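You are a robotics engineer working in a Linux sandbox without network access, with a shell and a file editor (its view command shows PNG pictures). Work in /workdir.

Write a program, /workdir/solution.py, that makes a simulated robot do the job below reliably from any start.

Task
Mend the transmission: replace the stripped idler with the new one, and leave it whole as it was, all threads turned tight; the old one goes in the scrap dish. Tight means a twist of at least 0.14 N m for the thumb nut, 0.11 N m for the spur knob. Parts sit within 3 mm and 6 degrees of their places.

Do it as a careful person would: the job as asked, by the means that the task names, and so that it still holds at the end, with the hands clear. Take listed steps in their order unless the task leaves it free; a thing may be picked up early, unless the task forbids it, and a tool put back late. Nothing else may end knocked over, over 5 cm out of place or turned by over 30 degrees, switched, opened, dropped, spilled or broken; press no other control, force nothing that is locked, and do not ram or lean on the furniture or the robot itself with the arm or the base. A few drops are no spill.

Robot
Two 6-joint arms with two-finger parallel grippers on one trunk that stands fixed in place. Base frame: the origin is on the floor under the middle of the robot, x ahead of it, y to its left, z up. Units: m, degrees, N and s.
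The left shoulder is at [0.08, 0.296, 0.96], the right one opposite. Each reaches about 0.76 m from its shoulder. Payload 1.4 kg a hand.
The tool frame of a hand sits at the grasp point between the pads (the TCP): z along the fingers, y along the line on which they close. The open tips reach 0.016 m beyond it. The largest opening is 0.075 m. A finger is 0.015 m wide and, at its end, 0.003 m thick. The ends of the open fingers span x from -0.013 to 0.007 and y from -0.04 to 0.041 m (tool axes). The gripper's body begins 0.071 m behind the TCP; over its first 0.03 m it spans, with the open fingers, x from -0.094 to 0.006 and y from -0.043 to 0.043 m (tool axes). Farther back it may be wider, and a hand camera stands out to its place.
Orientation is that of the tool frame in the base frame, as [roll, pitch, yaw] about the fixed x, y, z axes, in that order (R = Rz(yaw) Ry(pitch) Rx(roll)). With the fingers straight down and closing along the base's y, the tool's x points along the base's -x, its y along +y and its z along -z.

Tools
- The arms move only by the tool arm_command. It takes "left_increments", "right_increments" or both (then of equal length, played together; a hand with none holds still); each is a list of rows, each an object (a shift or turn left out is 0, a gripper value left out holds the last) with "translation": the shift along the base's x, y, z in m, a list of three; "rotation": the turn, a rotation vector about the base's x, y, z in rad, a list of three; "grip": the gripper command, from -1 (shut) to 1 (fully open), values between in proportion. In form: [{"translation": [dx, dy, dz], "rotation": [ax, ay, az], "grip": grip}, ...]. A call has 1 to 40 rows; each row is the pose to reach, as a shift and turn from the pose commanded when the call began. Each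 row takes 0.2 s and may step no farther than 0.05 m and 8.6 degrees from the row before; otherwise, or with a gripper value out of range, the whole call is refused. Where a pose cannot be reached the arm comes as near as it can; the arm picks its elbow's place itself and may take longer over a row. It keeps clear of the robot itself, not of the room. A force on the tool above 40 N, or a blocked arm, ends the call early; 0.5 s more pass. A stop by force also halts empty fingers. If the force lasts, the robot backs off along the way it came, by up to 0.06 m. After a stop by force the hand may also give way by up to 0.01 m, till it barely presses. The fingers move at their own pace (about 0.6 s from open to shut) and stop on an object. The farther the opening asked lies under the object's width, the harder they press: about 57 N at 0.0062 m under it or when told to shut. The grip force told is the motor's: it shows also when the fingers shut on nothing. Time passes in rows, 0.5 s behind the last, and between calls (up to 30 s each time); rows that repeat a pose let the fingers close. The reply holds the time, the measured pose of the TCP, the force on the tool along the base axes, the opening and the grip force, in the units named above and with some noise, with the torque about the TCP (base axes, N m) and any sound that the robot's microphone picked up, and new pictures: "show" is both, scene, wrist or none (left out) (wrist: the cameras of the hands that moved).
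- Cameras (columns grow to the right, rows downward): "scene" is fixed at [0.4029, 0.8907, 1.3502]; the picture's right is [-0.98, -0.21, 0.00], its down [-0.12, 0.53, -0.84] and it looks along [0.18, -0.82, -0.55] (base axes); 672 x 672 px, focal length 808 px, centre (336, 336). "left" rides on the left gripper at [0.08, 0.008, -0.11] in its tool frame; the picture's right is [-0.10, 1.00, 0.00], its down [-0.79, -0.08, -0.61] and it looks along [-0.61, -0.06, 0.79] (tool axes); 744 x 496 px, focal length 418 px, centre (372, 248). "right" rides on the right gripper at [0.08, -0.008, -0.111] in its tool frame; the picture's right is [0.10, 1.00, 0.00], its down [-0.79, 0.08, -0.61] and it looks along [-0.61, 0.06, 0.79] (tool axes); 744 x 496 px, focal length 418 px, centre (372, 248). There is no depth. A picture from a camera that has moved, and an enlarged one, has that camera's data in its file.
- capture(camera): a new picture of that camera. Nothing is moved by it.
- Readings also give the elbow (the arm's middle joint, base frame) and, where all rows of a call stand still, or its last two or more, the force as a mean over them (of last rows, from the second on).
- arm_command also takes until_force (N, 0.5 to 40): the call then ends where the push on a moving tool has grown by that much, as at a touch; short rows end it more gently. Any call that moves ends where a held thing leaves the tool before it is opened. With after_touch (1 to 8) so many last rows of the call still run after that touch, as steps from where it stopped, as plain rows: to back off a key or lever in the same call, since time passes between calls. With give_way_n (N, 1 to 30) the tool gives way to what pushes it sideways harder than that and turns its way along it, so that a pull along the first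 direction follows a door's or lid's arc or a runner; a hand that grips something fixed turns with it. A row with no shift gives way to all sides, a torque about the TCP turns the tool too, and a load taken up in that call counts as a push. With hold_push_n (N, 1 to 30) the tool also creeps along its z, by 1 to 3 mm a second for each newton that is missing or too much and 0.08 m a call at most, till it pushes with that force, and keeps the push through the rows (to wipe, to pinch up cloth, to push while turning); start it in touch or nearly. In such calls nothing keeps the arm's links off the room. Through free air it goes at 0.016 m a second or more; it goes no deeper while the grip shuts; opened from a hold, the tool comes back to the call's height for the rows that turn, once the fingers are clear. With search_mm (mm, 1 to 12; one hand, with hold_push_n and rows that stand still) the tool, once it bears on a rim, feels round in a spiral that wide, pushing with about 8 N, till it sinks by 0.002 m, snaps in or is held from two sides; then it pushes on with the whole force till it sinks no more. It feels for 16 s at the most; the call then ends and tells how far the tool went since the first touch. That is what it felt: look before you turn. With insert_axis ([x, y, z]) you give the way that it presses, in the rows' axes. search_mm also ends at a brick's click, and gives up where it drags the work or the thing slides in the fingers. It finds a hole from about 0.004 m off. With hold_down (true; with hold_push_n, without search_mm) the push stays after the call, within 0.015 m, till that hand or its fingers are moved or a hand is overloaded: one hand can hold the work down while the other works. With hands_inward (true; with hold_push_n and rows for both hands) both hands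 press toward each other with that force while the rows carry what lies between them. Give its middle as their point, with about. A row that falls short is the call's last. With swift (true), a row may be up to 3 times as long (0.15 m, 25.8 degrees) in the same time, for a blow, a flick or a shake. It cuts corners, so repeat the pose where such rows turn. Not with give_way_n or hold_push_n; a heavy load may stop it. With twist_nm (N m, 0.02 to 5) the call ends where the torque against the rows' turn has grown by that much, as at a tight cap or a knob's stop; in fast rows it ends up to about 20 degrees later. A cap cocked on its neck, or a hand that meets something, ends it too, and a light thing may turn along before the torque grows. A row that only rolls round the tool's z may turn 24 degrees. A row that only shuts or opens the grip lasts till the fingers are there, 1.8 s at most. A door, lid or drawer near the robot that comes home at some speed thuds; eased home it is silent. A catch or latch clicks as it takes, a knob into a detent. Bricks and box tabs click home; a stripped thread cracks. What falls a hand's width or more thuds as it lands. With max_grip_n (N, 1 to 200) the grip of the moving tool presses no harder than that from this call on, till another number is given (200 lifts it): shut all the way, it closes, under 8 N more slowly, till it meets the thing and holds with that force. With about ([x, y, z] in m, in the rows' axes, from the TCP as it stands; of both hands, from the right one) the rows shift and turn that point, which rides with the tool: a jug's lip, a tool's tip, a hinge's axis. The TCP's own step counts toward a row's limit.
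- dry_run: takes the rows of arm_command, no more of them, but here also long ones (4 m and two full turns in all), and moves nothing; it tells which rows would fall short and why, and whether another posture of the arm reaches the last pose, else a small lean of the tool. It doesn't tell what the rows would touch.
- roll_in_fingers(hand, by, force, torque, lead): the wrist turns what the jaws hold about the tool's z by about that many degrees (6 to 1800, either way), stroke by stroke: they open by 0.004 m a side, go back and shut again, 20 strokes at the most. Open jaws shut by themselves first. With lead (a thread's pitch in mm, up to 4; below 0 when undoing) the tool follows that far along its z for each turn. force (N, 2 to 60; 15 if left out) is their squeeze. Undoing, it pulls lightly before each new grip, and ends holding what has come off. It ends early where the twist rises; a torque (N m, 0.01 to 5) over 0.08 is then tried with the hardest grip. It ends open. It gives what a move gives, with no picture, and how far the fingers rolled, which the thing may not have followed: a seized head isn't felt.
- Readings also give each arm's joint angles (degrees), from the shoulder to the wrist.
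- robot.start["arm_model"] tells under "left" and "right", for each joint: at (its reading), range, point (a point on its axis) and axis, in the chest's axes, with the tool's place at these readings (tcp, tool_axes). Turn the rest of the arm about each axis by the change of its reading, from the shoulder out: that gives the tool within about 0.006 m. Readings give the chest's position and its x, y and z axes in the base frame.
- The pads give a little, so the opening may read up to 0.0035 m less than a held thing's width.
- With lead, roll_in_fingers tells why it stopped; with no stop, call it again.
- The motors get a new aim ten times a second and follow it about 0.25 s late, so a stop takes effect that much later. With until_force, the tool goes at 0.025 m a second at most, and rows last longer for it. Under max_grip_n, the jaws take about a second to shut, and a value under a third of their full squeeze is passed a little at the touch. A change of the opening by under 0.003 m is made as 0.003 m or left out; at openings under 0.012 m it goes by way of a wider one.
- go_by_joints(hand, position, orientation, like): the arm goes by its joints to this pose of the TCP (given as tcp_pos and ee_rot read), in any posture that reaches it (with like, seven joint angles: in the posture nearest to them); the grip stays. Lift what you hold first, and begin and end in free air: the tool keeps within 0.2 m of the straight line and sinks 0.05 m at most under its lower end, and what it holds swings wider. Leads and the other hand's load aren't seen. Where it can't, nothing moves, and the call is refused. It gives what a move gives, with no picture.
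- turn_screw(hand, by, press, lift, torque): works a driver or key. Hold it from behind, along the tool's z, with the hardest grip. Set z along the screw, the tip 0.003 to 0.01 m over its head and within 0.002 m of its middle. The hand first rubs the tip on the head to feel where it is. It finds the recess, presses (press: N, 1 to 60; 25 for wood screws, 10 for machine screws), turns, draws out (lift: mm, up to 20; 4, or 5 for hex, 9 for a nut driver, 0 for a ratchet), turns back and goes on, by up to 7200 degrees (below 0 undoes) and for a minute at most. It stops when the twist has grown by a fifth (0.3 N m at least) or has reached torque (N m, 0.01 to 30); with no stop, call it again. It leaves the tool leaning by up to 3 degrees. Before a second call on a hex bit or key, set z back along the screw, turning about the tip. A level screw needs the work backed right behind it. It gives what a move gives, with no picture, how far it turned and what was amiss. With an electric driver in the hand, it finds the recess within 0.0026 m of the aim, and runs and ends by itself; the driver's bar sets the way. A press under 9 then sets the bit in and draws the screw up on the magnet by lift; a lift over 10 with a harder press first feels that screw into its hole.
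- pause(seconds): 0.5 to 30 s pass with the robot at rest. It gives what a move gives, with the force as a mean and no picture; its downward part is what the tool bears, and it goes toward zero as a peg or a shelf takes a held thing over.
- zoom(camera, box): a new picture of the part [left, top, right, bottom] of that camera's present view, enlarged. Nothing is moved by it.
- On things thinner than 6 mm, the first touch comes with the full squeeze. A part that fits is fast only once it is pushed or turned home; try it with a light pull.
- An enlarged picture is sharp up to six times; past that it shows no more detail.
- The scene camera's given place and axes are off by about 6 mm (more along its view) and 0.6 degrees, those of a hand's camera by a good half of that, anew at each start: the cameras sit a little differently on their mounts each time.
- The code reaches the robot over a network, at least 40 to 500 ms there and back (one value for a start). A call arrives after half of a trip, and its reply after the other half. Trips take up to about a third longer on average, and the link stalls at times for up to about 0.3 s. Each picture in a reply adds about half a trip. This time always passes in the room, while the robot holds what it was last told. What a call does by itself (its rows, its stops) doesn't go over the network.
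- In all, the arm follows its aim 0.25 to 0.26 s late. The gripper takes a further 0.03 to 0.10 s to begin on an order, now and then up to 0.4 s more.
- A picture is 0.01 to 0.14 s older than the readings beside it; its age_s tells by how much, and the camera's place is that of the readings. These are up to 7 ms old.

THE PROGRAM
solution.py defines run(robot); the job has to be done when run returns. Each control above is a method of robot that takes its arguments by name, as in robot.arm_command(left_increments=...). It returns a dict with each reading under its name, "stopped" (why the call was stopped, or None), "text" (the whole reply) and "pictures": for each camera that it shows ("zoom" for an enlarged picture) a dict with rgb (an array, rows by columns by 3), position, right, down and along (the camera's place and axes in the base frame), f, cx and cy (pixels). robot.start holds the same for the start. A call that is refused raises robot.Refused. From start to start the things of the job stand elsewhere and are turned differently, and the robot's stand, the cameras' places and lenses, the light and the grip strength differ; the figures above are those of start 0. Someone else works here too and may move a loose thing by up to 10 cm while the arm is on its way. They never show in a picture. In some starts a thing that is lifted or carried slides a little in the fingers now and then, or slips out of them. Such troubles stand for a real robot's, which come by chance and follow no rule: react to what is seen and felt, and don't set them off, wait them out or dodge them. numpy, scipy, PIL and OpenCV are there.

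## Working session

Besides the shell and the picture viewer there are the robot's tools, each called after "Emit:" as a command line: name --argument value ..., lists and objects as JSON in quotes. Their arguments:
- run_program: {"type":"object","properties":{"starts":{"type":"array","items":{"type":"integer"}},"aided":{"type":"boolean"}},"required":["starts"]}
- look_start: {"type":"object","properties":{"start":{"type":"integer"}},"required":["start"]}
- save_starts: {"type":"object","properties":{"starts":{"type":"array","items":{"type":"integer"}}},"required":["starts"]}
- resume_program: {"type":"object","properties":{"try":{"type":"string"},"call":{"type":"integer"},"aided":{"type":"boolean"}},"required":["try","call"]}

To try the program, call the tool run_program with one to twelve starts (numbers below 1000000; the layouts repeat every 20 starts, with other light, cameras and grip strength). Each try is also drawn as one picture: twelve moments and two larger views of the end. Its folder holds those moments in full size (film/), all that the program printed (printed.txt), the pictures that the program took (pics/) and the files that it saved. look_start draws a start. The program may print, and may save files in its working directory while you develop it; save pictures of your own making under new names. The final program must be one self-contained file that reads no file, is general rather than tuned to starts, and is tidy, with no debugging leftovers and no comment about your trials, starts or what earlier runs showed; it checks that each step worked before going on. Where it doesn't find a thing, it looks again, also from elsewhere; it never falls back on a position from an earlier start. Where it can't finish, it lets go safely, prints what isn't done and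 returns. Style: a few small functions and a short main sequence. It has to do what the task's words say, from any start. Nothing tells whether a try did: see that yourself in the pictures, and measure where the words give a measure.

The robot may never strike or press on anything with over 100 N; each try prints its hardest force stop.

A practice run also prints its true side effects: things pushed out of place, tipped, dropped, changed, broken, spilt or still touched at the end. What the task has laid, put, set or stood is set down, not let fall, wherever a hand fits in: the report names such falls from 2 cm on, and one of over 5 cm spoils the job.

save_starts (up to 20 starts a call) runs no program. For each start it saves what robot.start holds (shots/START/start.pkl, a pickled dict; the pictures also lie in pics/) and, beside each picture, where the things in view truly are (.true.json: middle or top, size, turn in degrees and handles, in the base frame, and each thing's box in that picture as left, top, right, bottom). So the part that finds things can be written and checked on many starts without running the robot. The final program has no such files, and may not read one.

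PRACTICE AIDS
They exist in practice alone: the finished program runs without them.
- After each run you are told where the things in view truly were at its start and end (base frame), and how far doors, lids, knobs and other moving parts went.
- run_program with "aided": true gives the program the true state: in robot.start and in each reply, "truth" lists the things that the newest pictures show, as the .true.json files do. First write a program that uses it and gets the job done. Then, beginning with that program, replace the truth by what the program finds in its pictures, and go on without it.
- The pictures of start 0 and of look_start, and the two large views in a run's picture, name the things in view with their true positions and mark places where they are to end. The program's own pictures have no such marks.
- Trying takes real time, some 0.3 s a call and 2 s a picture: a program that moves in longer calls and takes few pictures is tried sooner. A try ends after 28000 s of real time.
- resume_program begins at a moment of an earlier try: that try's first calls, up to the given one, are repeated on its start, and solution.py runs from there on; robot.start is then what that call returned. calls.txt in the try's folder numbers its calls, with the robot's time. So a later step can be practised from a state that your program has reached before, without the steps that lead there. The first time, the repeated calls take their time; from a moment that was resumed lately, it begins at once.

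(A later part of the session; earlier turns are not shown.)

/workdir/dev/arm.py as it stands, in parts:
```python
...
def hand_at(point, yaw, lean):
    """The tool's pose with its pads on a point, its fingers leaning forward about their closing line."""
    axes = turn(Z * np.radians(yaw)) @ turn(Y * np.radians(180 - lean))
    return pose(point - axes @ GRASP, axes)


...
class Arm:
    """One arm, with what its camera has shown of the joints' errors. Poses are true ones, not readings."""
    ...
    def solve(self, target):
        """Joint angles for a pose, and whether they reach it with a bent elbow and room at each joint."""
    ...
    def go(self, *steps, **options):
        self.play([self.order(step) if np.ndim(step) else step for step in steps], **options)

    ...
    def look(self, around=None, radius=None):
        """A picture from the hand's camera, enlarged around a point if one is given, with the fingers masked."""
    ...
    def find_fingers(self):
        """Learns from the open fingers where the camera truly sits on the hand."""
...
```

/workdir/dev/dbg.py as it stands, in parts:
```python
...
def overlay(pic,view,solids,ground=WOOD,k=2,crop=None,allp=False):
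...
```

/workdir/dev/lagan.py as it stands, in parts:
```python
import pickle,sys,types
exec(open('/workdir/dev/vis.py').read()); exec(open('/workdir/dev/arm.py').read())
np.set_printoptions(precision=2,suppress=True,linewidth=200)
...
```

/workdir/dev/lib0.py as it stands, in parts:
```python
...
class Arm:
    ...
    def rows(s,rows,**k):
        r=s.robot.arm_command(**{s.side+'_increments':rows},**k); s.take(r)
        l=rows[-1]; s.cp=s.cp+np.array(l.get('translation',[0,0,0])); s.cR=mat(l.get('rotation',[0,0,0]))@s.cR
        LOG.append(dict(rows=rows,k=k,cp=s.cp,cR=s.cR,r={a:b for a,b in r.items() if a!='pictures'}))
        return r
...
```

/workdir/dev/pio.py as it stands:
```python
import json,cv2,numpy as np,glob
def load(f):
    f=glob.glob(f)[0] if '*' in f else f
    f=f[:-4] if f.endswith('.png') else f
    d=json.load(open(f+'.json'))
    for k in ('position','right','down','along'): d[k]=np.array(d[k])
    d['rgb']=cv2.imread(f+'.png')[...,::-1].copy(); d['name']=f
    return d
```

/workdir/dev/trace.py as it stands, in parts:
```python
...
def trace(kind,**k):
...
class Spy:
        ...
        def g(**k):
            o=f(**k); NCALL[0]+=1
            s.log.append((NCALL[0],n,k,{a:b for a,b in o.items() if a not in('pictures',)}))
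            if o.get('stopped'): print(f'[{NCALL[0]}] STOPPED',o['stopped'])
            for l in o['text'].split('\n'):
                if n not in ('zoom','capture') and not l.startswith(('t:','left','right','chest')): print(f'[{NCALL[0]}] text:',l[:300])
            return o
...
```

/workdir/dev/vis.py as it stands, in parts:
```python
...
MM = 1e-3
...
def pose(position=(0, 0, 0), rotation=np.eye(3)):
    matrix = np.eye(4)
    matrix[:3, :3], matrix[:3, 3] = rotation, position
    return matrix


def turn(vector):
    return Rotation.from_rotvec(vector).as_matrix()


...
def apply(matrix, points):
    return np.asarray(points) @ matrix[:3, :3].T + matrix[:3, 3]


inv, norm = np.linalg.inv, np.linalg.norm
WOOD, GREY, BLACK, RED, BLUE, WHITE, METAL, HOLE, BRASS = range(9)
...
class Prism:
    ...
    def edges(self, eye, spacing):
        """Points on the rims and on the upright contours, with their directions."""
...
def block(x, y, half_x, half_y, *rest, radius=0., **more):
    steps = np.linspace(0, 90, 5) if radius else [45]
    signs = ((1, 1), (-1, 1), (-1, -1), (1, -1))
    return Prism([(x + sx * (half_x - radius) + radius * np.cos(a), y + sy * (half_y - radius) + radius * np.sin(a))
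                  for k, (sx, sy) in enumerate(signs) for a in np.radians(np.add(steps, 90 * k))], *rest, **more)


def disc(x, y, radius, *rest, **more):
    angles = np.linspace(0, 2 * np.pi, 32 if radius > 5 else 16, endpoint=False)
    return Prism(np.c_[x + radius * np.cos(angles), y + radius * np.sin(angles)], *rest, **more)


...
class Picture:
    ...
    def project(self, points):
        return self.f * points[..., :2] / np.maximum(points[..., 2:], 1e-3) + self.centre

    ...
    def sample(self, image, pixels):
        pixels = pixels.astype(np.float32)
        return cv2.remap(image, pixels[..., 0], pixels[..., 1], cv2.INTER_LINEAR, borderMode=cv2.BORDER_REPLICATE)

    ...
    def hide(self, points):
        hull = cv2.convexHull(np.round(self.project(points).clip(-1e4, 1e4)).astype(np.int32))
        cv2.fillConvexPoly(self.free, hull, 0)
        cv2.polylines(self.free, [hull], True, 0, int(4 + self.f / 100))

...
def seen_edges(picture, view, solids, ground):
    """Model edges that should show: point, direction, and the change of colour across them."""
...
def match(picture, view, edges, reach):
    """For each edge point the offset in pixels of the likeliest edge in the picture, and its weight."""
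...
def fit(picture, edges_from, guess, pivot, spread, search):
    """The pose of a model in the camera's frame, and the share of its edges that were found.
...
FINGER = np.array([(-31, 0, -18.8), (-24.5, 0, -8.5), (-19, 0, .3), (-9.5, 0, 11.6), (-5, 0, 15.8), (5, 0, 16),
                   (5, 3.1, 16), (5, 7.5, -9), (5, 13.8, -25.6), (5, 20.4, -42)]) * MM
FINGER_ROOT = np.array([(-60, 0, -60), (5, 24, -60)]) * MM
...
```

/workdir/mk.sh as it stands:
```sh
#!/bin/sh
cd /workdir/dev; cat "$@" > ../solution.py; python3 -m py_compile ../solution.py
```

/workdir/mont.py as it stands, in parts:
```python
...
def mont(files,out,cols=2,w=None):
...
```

```bash
cd /workdir; cat mont.py; cat > dev/pfit.py <<'EOF'
"""generic joint fit of model parameters; groups = list of (list of pictures sharing one camera pose, view)"""
import sys; sys.path.insert(0,'/workdir/dev'); sys.path.insert(0,'/workdir')
from pio import *; from vis import *; from dbg import *; from mont import mont
from scipy.spatial import cKDTree
np.set_printoptions(precision=2,suppress=True,linewidth=160)
def pfit(model,M,groups,fixed=(),ground=WOOD,reaches=(8,8,6,4,3,3),posereg=1e-3):
    names=list(M); views=[g[1] for g in groups]
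    mk=lambda M: model(type('m',(),M))
    for reach in reaches:
        S=mk(M); rows=[];rhs=[];W=[]
        for i,(ps,_) in enumerate(groups):
          v=views[i]
          for p in ps:
            e=seen_edges(p,v,S,ground)
            if len(e)<5: continue
            at,n,off,w=match(p,v,e,reach)
            pts=apply(v,e[:,:3]); rate=np.c_[n,-(n*pts[:,:2]).sum(1)/pts[:,2]]*(p.f/pts[:,2:])
            J=np.zeros((len(e),len(names)+6*len(groups)))
            J[:,len(names)+6*i:len(names)+6*i+6]=np.c_[rate,np.cross(pts-v[:3,3],rate)*20]*1e-3
            eye=inv(v)[:3,3]; sp=np.clip(5*norm(eye)/p.f,.6e-3,3e-3)
            base=[s.edges(eye,sp) for s in S if s.sharp]; B=np.vstack(base)
            idx=cKDTree(B).query(e[:,:6])[1]
            for j,k in enumerate(names):
                if k in fixed: continue
                M2=dict(M);M2[k]+=1e-4
                b2=[s.edges(eye,sp) for s in mk(M2) if s.sharp]
                D=np.vstack([(y-x)[:,:3]/1e-4 if x.shape==y.shape else x[:,:3]*0 for x,y in zip(base,b2)])
                D[norm(D,axis=1)>5e-3*30]=0
                J[:,j]=((D[idx]@v[:3,:3].T)*rate).sum(1)
            rows.append(J);rhs.append(off);W.append(w)
        J=np.vstack(rows);r=np.concatenate(rhs);w=np.concatenate(W)
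        reg=np.r_[np.full(len(names),1.),np.full(6*len(groups),posereg)]
        x=np.zeros(J.shape[1])
        for sc in (reach,reach/2,reach/3,1):
            t=w/(1+((r-J@x)/sc)**2)**2
            H=J.T*t@J+np.diag(reg); x=np.linalg.solve(H,J.T@(t*r))
        for j,k in enumerate(names): M[k]+=x[j]
        for i in range(len(groups)):
            s=x[len(names)+6*i:][:6]*1e-3;c=views[i][:3,3]
            views[i]=pose(c+s[:3],turn(s[3:]*20))@pose(-c)@views[i]
    sd=np.sqrt(np.diag(inv(H)))
    print('median resid',np.median(abs(r-J@x)))
    print(', '.join(f'{k}={M[k]:.2f}(±{sd[j]:.2f})' for j,k in enumerate(names) if k not in fixed))
    return views,mk(M)
def hide_fingers(p,width,lens):
    for side in (-1, 1):
        p.hide(apply(inv(lens), (np.vstack([FINGER, FINGER_ROOT]) + Y * width / 2) * (1, side, 1)))
SIGNS = ((1, 1), (-1, 1), (-1, -1), (1, -1))
EOF
cat > dev/f1.py <<'EOF'
from pfit import *
import pickle
R='/workdir/runs/008_start18/pics/'
st=pickle.load(open('/workdir/shots/18/start.pkl','rb'))
from scipy.spatial.transform import Rotation as Ro
tool=pose(st['left_tcp_pos'],Ro.from_euler('xyz',st['left_ee_rot'],degrees=True).as_matrix())
lens=inv(tool)@Picture(st['pictures']['left']).pose; lens[:3,3]=np.array([80.9,5.2,-115.2])*MM
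box=pose((0.46,0.152,0.74))
T={t['name']:t for t in json.load(open(glob.glob('/workdir/shots/18/pics/*scene.true.json')[0]))} if 0 else None
def model(m):
    S=[block(0, -2, 45.7, 103.7, 0, 7.5, GREY, WOOD), block(0, -5, 39.5, 26.6, 9, 15.8, RED),*(disc(35 * a, 93 * b - 2, 1.5, 10.7, 10.8, HOLE) for a, b in SIGNS)]
    S+=[disc(34*a,-5+15*b,1.5,m.kz-.1,m.kz,HOLE) for a,b in SIGNS]
    S+=[block(0,-5,27.2,52.7,9.3,m.bz,BLACK,radius=6.5),block(0,0,9.7,79.6,9.3,m.lz,BLACK)]
    S+=[disc(0,a*m.sy,m.sr,m.lz,m.sz,METAL) for a in (1,-1)]
    S+=[disc(0,m.oy,23,22,31.5,BRASS,sharp=False),disc(0,m.oy,m.ohr,31.5,m.oz,BRASS),disc(0,m.oy,m.obr,m.oz,m.oz+.02,HOLE)]
    S+=[disc(0,m.iy,13.5,22,31.5,BRASS,sharp=False),disc(0,m.iy,m.ihr,31.5,m.iz,BRASS),disc(0,m.iy,m.igr,m.iz,m.iz+.02,GREY),disc(0,m.iy,m.ibr,m.iz+.02,m.iz+.04,HOLE)]
    S+=[disc(0,m.ty,m.tr,31.5,m.tz,METAL),disc(0,m.ty,5.5,m.tz,58.5,METAL,sharp=False),disc(0,m.ty,m.pr,58.5,m.pz,METAL)]
    return S
M=dict(kz=18.7,bz=24.5,lz=25,sy=70,sr=2.8,sz=55,oy=-29,ohr=8.5,oz=40.5,obr=3.6,iy=7,ihr=7,iz=40.5,igr=5,ibr=3,ty=30,tr=6.8,tz=48.5,pr=2.8,pz=71)
S=model(type('m',(),M)); groups=[]
d=json.load(open(glob.glob('/workdir/runs/008_start18/pics/302_left.json')[0])); print(d.keys())
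print([ (t['name'],t.get('centre')) for t in pickle.load(open('/workdir/runs/008_start18/trace.pkl','rb'))[1][-1][3].get('truth',[])])
c=[t for t in pickle.load(open('/workdir/runs/008_start18/trace.pkl','rb'))[1][-1][3].get('truth',[]) if 'stripped' in t['name']][0]['centre']
box=pose((c[0],c[1]-0.007,0.74))
for w,z in ((302,303),(305,306),(309,310),(312,313)):
    ps=[Picture(load(R+f'{w}_left')),Picture(load(R+f'{z}_zoom'))]
    for p in ps: hide_fingers(p,0.075,lens)
    v,q=fit(ps[0],lambda v:seen_edges(ps[0],v,S[:12],WOOD),inv(ps[0].pose)@box,0.03*Z,(0.02,0.06),80); print(q)
    groups.append((ps,v))
views,S=pfit(model,M,groups,reaches=(8,8,8,6,4,3))
pickle.dump(views,open('/tmp/views_open.pkl','wb'))
mont([overlay(p,v,S,k=1 if i==0 else 1) for (ps,_),v in zip(groups,views) for i,p in enumerate(ps)],'/tmp/m1.png',2)
EOF
cd dev; python3 f1.py
```

```text
import sys, cv2, numpy as np
def mont(files,out,cols=2,w=None):
    ims=[cv2.imread(f) if isinstance(f,str) else f for f in files]
    if w: ims=[cv2.resize(i,(w,int(i.shape[0]*w/i.shape[1])),interpolation=cv2.INTER_AREA) for i in ims]
    H=max(i.shape[0] for i in ims); W=max(i.shape[1] for i in ims)
    rows=(len(ims)+cols-1)//cols
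    m=np.zeros((rows*H,cols*W,3),np.uint8)
    for k,i in enumerate(ims):
        i=i.copy()
        if isinstance(files[k],str): cv2.putText(i,files[k].split('/')[-1][:-4],(5,18),0,0.55,(0,255,255),2)
        m[k//cols*H:k//cols*H+i.shape[0],k%cols*W:k%cols*W+i.shape[1]]=i
    cv2.imwrite(out,m)
if __name__=='__main__':
    mont(sys.argv[4:],sys.argv[1],int(sys.argv[2]),int(sys.argv[3]) or None)
dict_keys(['position', 'right', 'down', 'along', 'f', 'cx', 'cy', 'age_s'])
[('top gear', [0.46, 0.232, 0.78]), ('output gear', [0.46, 0.173, 0.771]), ('idler', [0.467, -0.032, 0.749]), ('transmission cover', [0.483, 0.415, 0.75]), ('spur gear', [0.361, 0.25, 0.747]), ('thumb nut', [0.361, 0.302, 0.747]), ('thumb nut', [0.463, 0.048, 0.747]), ('spur knob', [0.355, 0.201, 0.747]), ('stripped idler', [0.46, 0.209, 0.771]), ('gear scrap', None), ('scrap dish', [0.306, 0.076, 0.752])]
0.9470899470899471
0.9557109557109557
0.9851851851851852
0.8540772532188842
median resid 0.3884914972959408
kz=18.69(±0.04), bz=24.47(±0.03), lz=24.39(±0.05), sy=70.14(±0.08), sr=1.26(±0.06), sz=52.61(±0.18), oy=-28.99(±0.04), ohr=8.50(±1.00), oz=41.22(±0.05), obr=4.21(±0.02), iy=6.97(±0.03), ihr=7.42(±0.04), iz=41.26(±0.04), igr=5.54(±0.02), ibr=3.10(±0.03), ty=29.94(±0.03), tr=7.54(±0.01), tz=48.43(±0.11), pr=2.98(±0.02), pz=72.05(±0.08)
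```

View /tmp/m1.png

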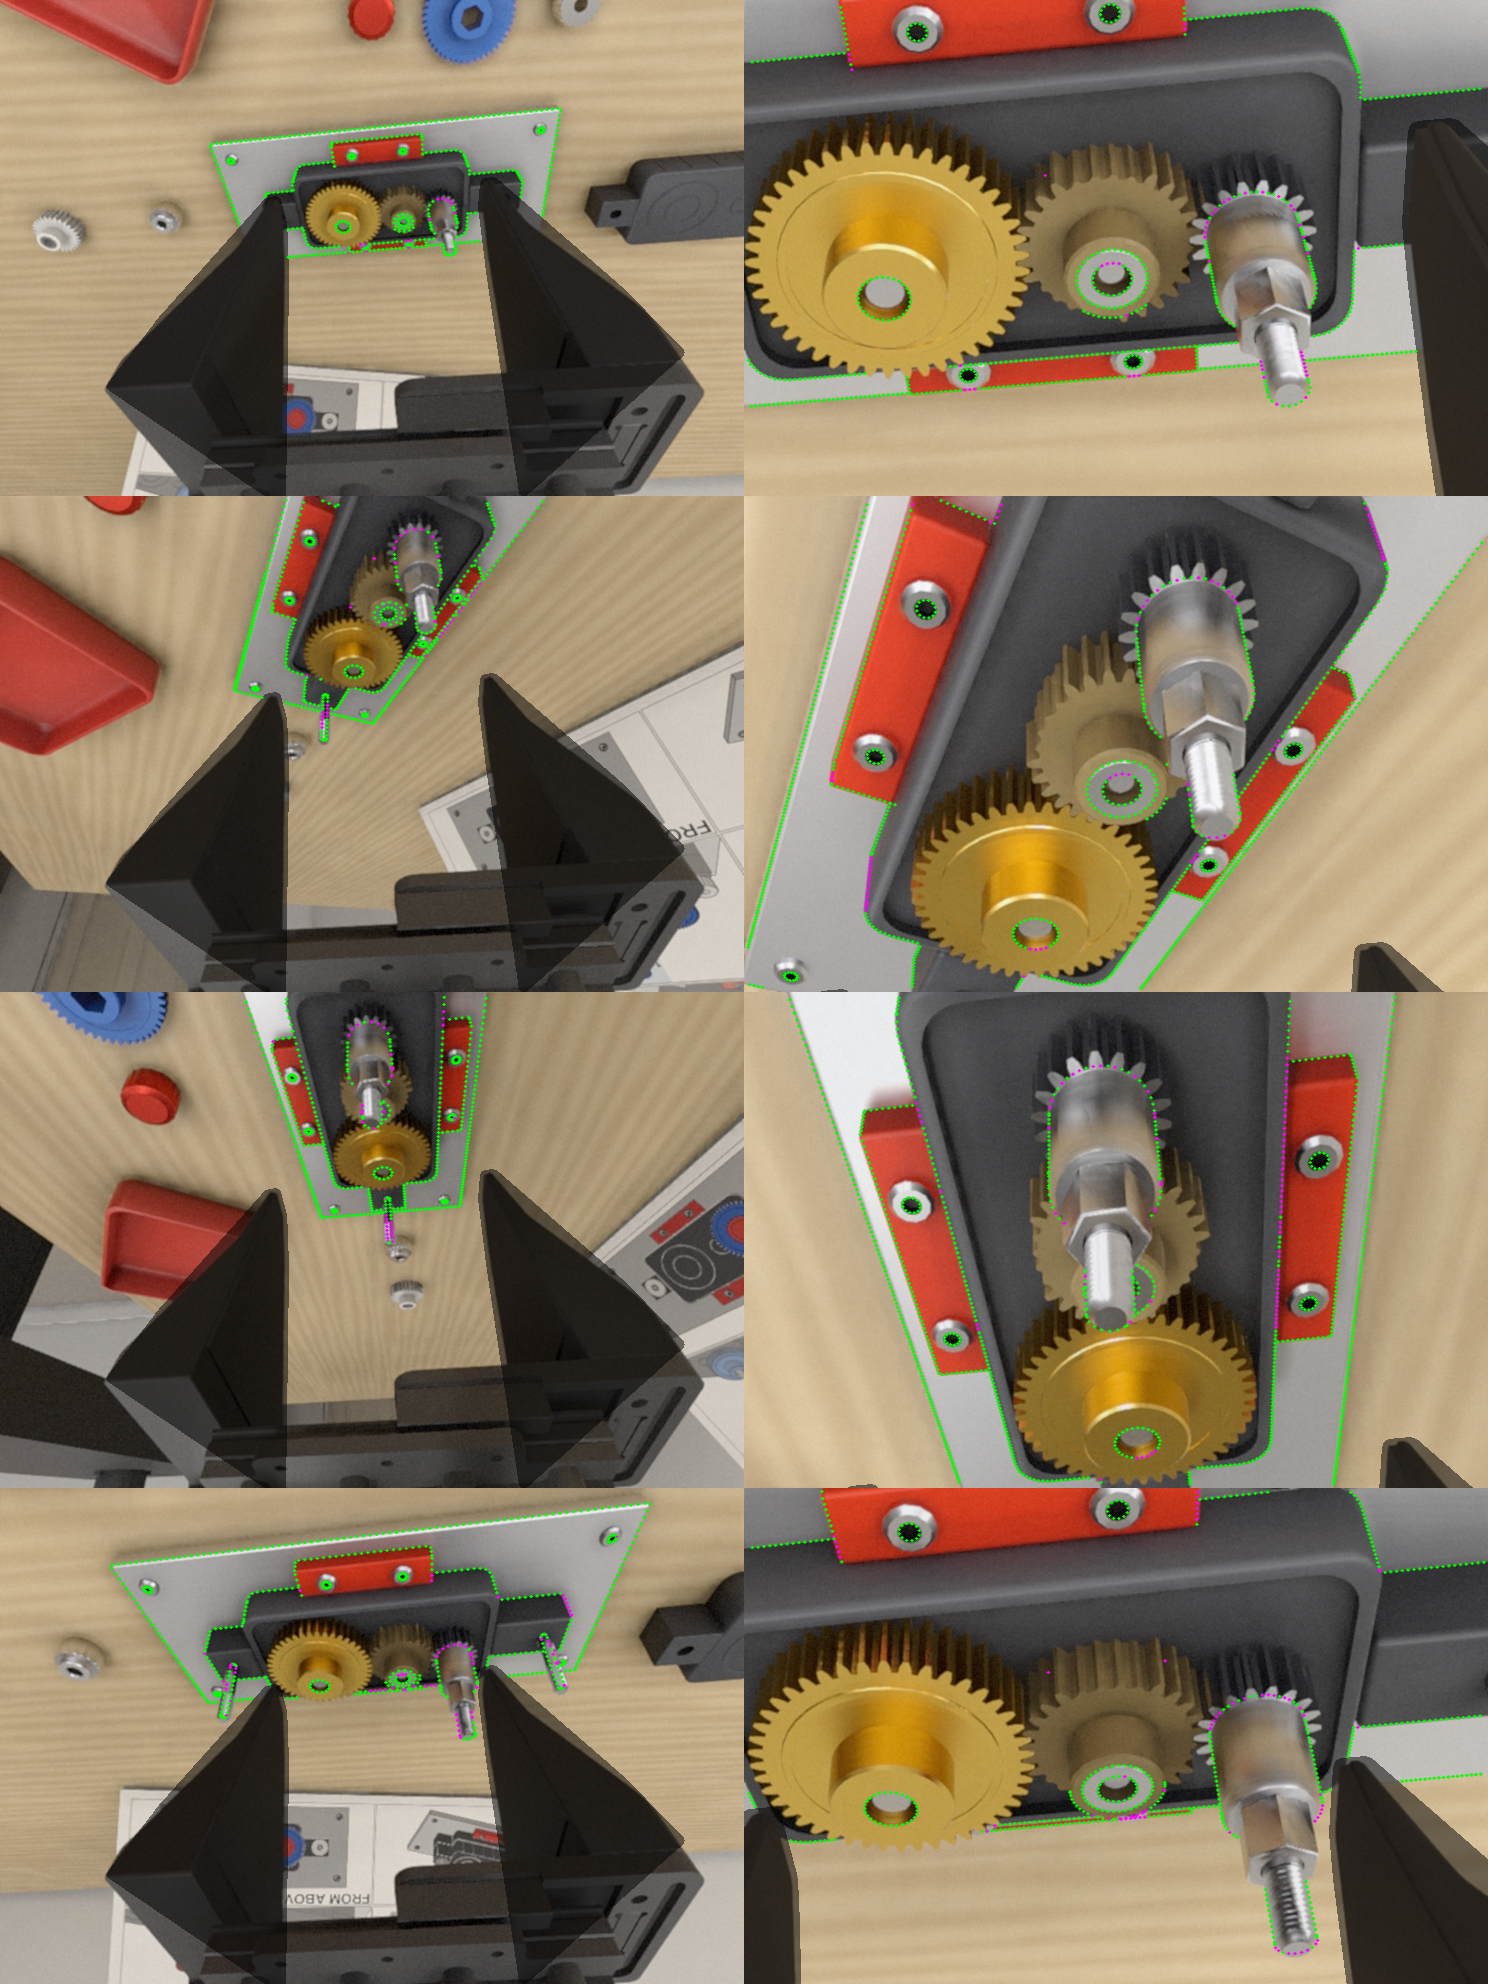

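```bash
cd /workdir; cat > dev/f2.py <<'EOF'
from pfit import *
import pickle
R='/workdir/runs/008_start18/pics/'
views=pickle.load(open('/tmp/views_open.pkl','rb'))
ps=[Picture(load(R+f'{z}_zoom')) for z in (303,306,310,313)]
def rect(p,v,z,cy,h=26,res=0.08,cx=0):
    g=np.arange(-h,h,res)
    P=np.stack(np.broadcast_arrays(cx+g[:,None],cy+g[None,:],z),-1)*MM
    return p.sample(p.rgb[...,::-1].copy(),p.project(apply(v,P)))
for name,cy,rs in (('out',-29,np.arange(18,26,.25)),('idler',7,np.arange(10,16,.25)),('top',30,np.arange(8,12,.25))):
  for p,v in zip(ps,views):
    best=[]
    a=np.arange(720)*np.pi/360
    for z in np.arange(29,36,.25):
        P=np.stack(np.broadcast_arrays(rs[:,None]*np.cos(a),cy+rs[:,None]*np.sin(a),z),-1)*MM
        s=p.sample(p.features[...,0].copy(),p.project(apply(v,P)))
        F=np.fft.rfft(s,axis=1)[:,12:60]
        i,j=np.unravel_index(abs(F).argmax(),F.shape); best.append((abs(F).max(),z,rs[i],j+12,np.degrees(-np.angle(F[i,j]))/(j+12)))
    print(name,np.array(max(best)))
ims=[rect(ps[0],views[0],32.2,10,30,0.1),rect(ps[3],views[3],32.2,10,30,0.1)]+[rect(ps[i],views[i],z,30,9,0.03) for z in (59,) for i in (0,1,2,3)]
for im in ims[2:]: cv2.drawMarker(im,(300,300),(0,255,0))
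mont(ims,'/tmp/m1.png',3)
EOF
cd dev; python3 f2.py
```

```text
out [261.57  32.25  22.25  44.    -0.01]
out [143.73  32.5   22.25  44.     0.17]
out [101.39  32.25  22.5   44.    -0.04]
out [221.52  32.25  22.25  44.    -0.04]
idler [86.71 32.25 13.25 28.    6.27]
idler [51.55 32.25 13.25 28.   -6.05]
idler [71.89 32.25 13.25 28.    6.03]
idler [68.82 32.25 14.25 24.    0.18]
top [214.96  32.25   9.25  18.     9.64]
top [172.62  32.25   9.25  18.     9.62]
top [146.38  32.5    9.25  18.     9.61]
top [217.97  32.25   9.25  18.     9.66]
```

View /tmp/m1.png

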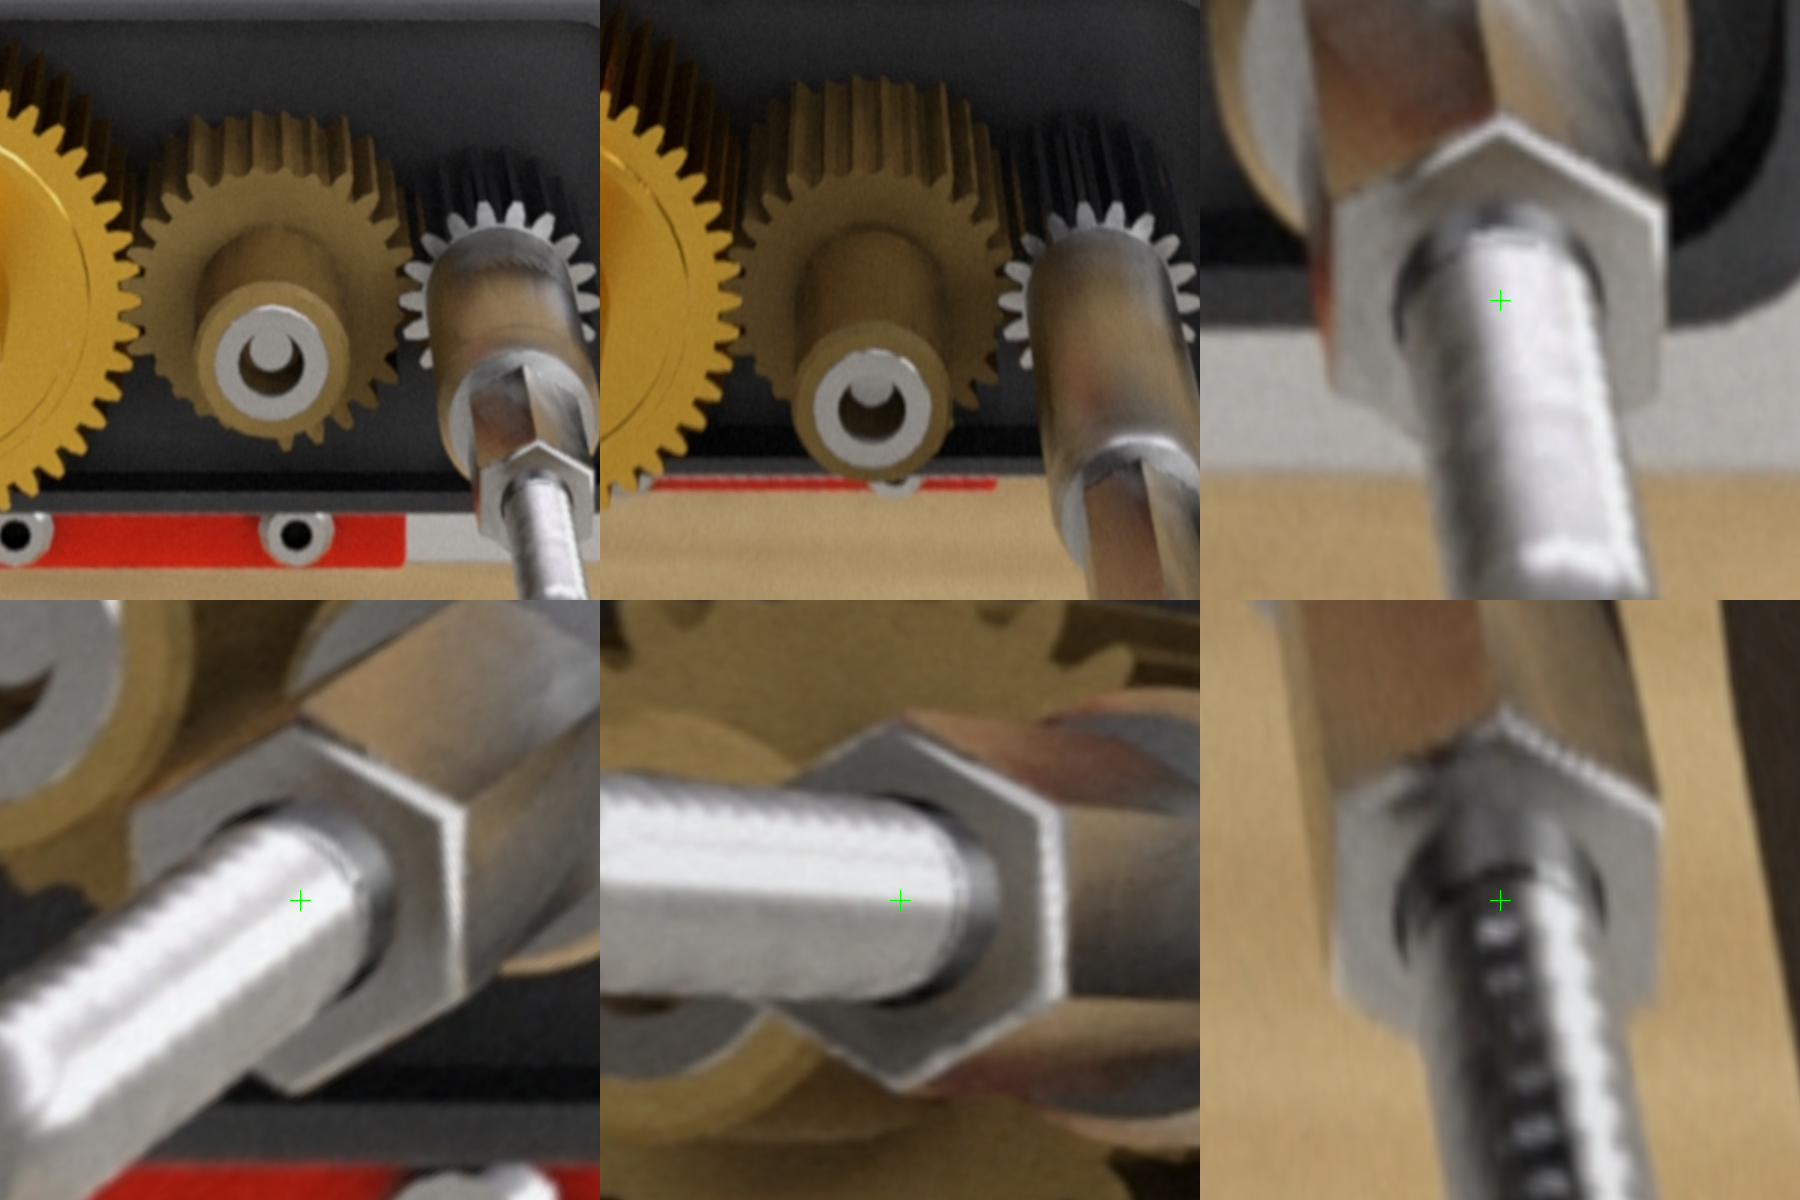

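```bash
cd /workdir; ls shots/3 shots/3/pics; python3 - <<'EOF'
import json,glob,numpy as np,cv2,pickle
import sys; sys.path.insert(0,'dev')
from pio import *; from vis import *; from mont import mont
T=json.load(open(glob.glob('shots/3/pics/*scene.true.json')[0]))
for t in (T if isinstance(T,list) else T['things']): print({k:v for k,v in t.items() if k!='box'})
ims=[]
for s in range(20):
    p=Picture(load(f'shots/{s}/pics/*scene.png'))
    xs=np.arange(1.0,0.05,-0.0025); ys=np.arange(0.6,-0.5,-0.0025)
    P=np.stack(np.broadcast_arrays(xs[:,None],ys[None,:],0.74),-1)
    px=p.project(apply(inv(p.pose),P))
    im=p.sample(p.rgb[...,::-1].copy(),px); im[((px<0)|(px>671)).any(-1)]=0
    uv=lambda x,y:(int((0.6-y)/0.0025),int((1.0-x)/0.0025))
    seen={}
    for f in glob.glob(f'shots/{s}/pics/*.true.json'):
        T=json.load(open(f))
        for t in (T if isinstance(T,list) else T['things']): seen[t['name']]=t
    for n,t in seen.items():
        if 'centre' in t and any(k in n for k in ('cover','dish','leaflet')) or n=='idler':
            c=t['centre'];a=np.radians(t['yaw']);sz=t['size']
            pts=[uv(*(np.array(c[:2])+np.array([[np.cos(a),-np.sin(a)],[np.sin(a),np.cos(a)]])@(np.array(k)*sz[:2]/2))) for k in ((1,1),(-1,1),(-1,-1),(1,-1))]
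            cv2.polylines(im,[np.array(pts)],True,(0,255,0),1)
    cv2.circle(im,uv(.08,.296),5,(255,255,0),-1);cv2.circle(im,uv(.08,-.296),5,(255,255,0),-1)
    cv2.putText(im,str(s),(5,20),0,.7,(0,255,255),2); ims.append(im)
mont(ims,'/tmp/m1.png',5,400)
EOF
```

```text
shots/3:
pics
start.pkl

shots/3/pics:
000_left.json
000_left.png
000_left.true.json
000_right.json
000_right.png
000_right.true.json
000_scene.json
000_scene.png
000_scene.true.json
{'name': 'idler', 'centre': [0.337, 0.302, 0.749], 'size': [0.027, 0.027, 0.019], 'yaw': -113.0, 'tilt': 0, 'foot_top_z': [0.74, 0.759]}
{'name': 'transmission cover', 'centre': [0.51, 0.202, 0.775], 'size': [0.16, 0.055, 0.021], 'yaw': -90.0, 'tilt': 0, 'foot_top_z': [0.765, 0.786]}
{'name': 'spur gear', 'centre': [0.51, 0.232, 0.796], 'size': [0.046, 0.046, 0.014], 'yaw': -90.0, 'tilt': 0, 'foot_top_z': [0.789, 0.803]}
{'name': 'thumb nut', 'centre': [0.51, 0.272, 0.793], 'size': [0.02, 0.02, 0.015], 'yaw': -90.0, 'tilt': 0, 'foot_top_z': [0.786, 0.801]}
{'name': 'thumb nut', 'centre': [0.51, 0.132, 0.793], 'size': [0.02, 0.02, 0.015], 'yaw': -90.0, 'tilt': 0, 'foot_top_z': [0.786, 0.801]}
{'name': 'spur knob', 'centre': [0.51, 0.232, 0.81], 'size': [0.024, 0.024, 0.014], 'yaw': -90.0, 'tilt': 0, 'foot_top_z': [0.803, 0.817]}
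{'name': 'gear scrap', 'top': [0.498, -0.032, 0.744], 'size': [0.114, 0.084], 'yaw': 52.0}
{'name': 'scrap dish', 'centre': [0.498, -0.032, 0.752], 'size': [0.12, 0.09, 0.025], 'yaw': 52.0, 'tilt': 0, 'foot_top_z': [0.74, 0.765]}
```

View /tmp/m1.png

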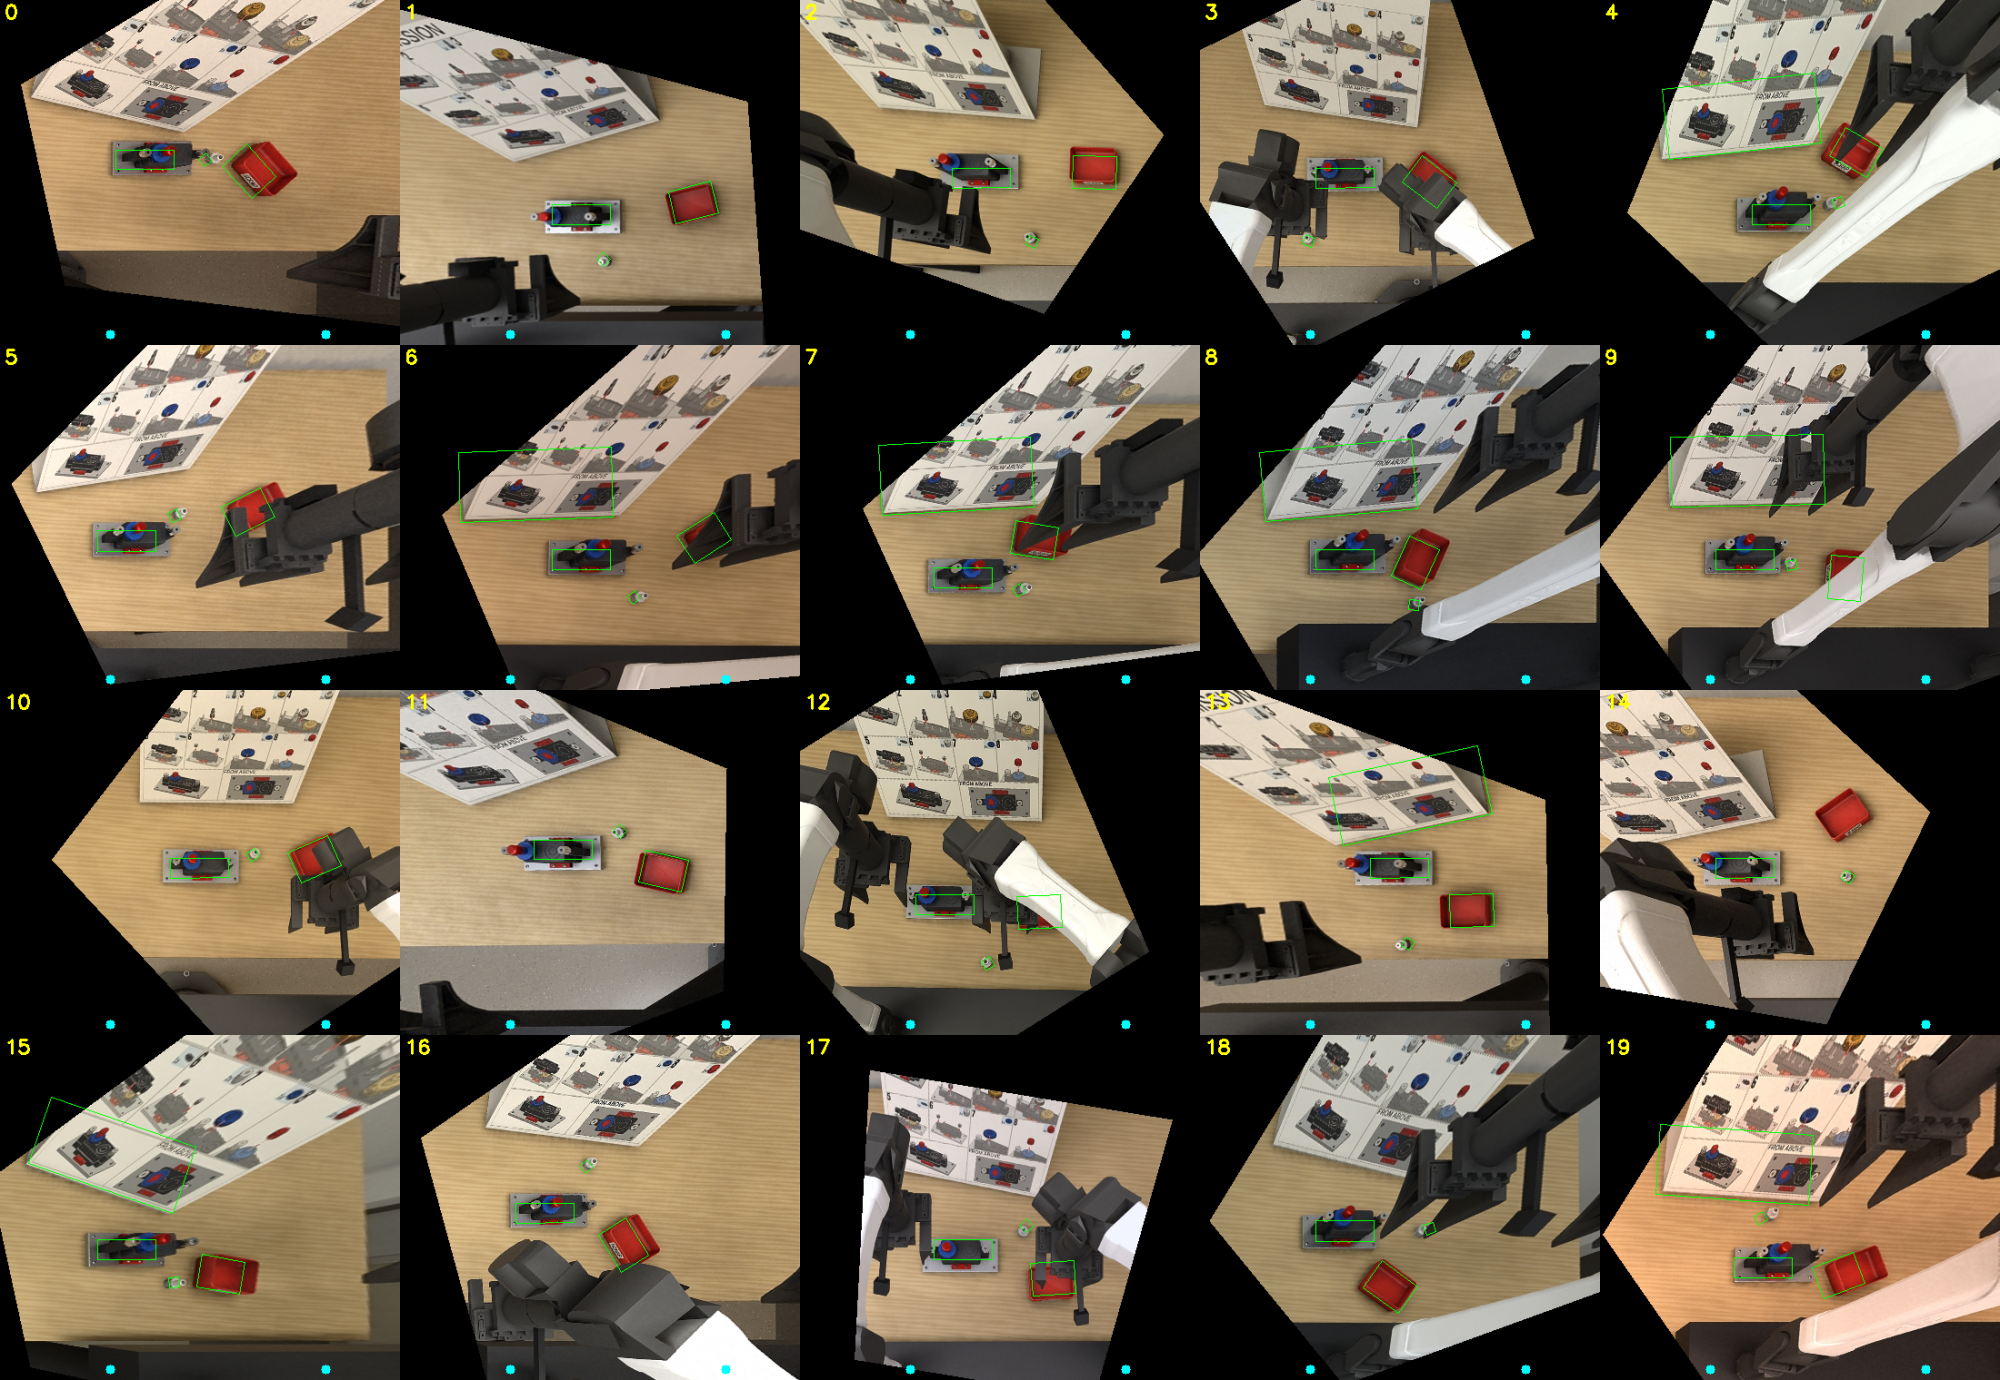

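```bash
cd /workdir; cat > /tmp/r.py <<'EOF'
import pickle,sys,types
exec(open('/workdir/dev/vis.py').read()); exec(open('/workdir/dev/arm.py').read())
np.set_printoptions(precision=0,suppress=True,linewidth=200)
for s in range(20):
    st=pickle.load(open(f'/workdir/shots/{s}/start.pkl','rb')); print(s,st['left_tcp_pos'],st['right_tcp_pos'],st['chest position'])
for side,sg in (('left',1),('right',-1)):
  A=Arm(types.SimpleNamespace(start=st),side)
  for p in ((.22,.22),(.36,.10),(.44,.2),(.22,.08),(.36,.34),(.25,.42),(.4,0)):
    for lean in (0,-10):
        q,ok=A.solve(hand_at(np.array([p[0],p[1]*sg,0.98]),0,lean)); print(side,p,lean,ok,np.degrees(q))
EOF
python3 /tmp/r.py
```

```text
0 [0.313, 0.2363, 1.0119] [0.2723, -0.0234, 0.9868] [-0.0, -0.0002, 0.9598]
1 [0.279, 0.1824, 1.0307] [0.252, -0.1042, 1.0159] [0.0, 0.0, 0.96]
2 [0.2564, 0.4731, 0.9848] [0.2635, -0.0723, 0.9863] [-0.0, 0.0001, 0.9601]
3 [0.3123, 0.2409, 1.0112] [0.274, -0.007, 0.9864] [0.0002, -0.0, 0.9598]
4 [0.3101, 0.1233, 0.9871] [0.2631, -0.082, 1.029] [-0.0001, -0.0001, 0.9598]
5 [0.2777, 0.2808, 0.9865] [0.2727, -0.0129, 0.9868] [-0.0, -0.0, 0.9599]
6 [0.2893, 0.1683, 0.9866] [0.2589, -0.0891, 1.0073] [0.0, -0.0001, 0.96]
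7 [0.3217, 0.2285, 0.9865] [0.271, -0.0267, 0.9863] [-0.0002, 0.0001, 0.96]
8 [0.3155, 0.2359, 0.9864] [0.272, -0.0211, 0.9861] [-0.0001, -0.0, 0.96]
9 [0.3416, 0.2795, 0.9864] [0.2726, -0.013, 0.9864] [0.0, -0.0, 0.9599]
10 [0.2703, 0.4508, 0.9854] [0.3082, -0.1326, 0.9868] [-0.0001, -0.0, 0.96]
11 [0.3195, 0.2334, 1.0217] [0.266, -0.0741, 1.0197] [-0.0001, 0.0001, 0.96]
12 [0.3172, 0.2432, 1.0081] [0.2711, 0.0002, 0.9875] [-0.0003, 0.0, 0.9599]
13 [0.3014, 0.1437, 0.9868] [0.3023, -0.1414, 1.0231] [0.0002, -0.0, 0.96]
14 [0.229, 0.4979, 0.9862] [0.2608, -0.082, 0.9866] [0.0002, 0.0001, 0.9599]
15 [0.2875, 0.3164, 0.9862] [0.2727, 0.0216, 0.9852] [-0.0, -0.0001, 0.9599]
16 [0.2108, 0.5118, 0.9847] [0.2683, -0.056, 0.9863] [0.0001, 0.0001, 0.9599]
17 [0.308, 0.2499, 1.0323] [0.2671, -0.0625, 0.9864] [0.0, 0.0001, 0.9601]
18 [0.2752, 0.2828, 0.986] [0.268, -0.0415, 0.9866] [-0.0, 0.0001, 0.9599]
19 [0.2976, 0.2603, 1.0129] [0.269, -0.0448, 0.9866] [0.0002, 0.0001, 0.9601]
left (0.22, 0.22) 0 True [ 21. -12. 113.  79.  90.  21.]
left (0.22, 0.22) -10 False [ 19.  -3. 108.  85.  87.  19.]
left (0.36, 0.1) 0 False [30. 29. 66. 85. 90. 30.]
left (0.36, 0.1) -10 False [28. 41. 49. 88. 85. 28.]
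left (0.44, 0.2) 0 False [13. 41. 46. 88. 90. 13.]
left (0.44, 0.2) -10 False [12. 65.  2. 88. 88. 12.]
left (0.22, 0.08) 0 True [47.  6. 96. 78. 90. 47.]
left (0.22, 0.08) -10 False [43. 13. 91. 84. 83. 43.]
left (0.36, 0.34) 0 False [-7. 16. 84. 80. 90. -7.]
left (0.36, 0.34) -10 False [-6. 26. 72. 88. 91. -6.]
left (0.25, 0.42) 0 True [-27.  -2. 104.  78.  90. -27.]
left (0.25, 0.42) -10 False [-24.   6.  98.  85.  94. -24.]
left (0.4, 0) 0 False [38. 65.  2. 88. 90. 38.]
left (0.4, 0) -10 False [36. 66.  2. 88. 84. 36.]
right (0.22, 0.22) 0 True [ 21. -12. 113.  79.  90.  21.]
right (0.22, 0.22) -10 False [ 19.  -3. 108.  85.  87.  19.]
right (0.36, 0.1) 0 False [30. 29. 66. 85. 90. 30.]
right (0.36, 0.1) -10 False [28. 40. 49. 88. 85. 28.]
right (0.44, 0.2) 0 False [13. 41. 46. 88. 90. 13.]
right (0.44, 0.2) -10 False [12. 62.  7. 88. 88. 12.]
right (0.22, 0.08) 0 True [47.  6. 96. 78. 90. 47.]
right (0.22, 0.08) -10 False [43. 13. 91. 84. 83. 43.]
right (0.36, 0.34) 0 False [-7. 16. 84. 80. 90. -7.]
right (0.36, 0.34) -10 False [-6. 26. 72. 88. 91. -6.]
right (0.25, 0.42) 0 True [-27.  -2. 104.  78.  90. -27.]
right (0.25, 0.42) -10 False [-25.   6.  98.  85.  94. -24.]
right (0.4, 0) 0 False [38. 50. 31. 87. 90. 38.]
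right (0.4, 0) -10 False [36. 51. 31. 82. 84. 36.]
```

```bash
cd /workdir; cat > dev/e7.py <<'EOF'

@dev
def run(robot):
    A,B=Arm(robot,'left'),Arm(robot,'right')
    def shot(a):
        p=a.look(); trace('survey',picture=p,side=a.side,truth=a.reply.get('truth'),lens=a.lens)
    H=lambda x,y,z=0.95,yaw=0,lean=10: hand_at(np.array([x,y,z]),yaw,lean)
    B.go(H(.24,-.12)); print(B.find_fingers()); shot(B)
    B.go(H(.38,-.15)); shot(B)
    B.go(H(.24,-.38,.98,0,5))
    A.go(H(.22,.22)); print(A.find_fingers()); shot(A)
    A.go(H(.37,.2)); shot(A)
    A.go(H(.33,.03,lean=15)); shot(A)
EOF
./mk.sh vis.py arm.py trace.py e7.py
```

```text
(no output)
```

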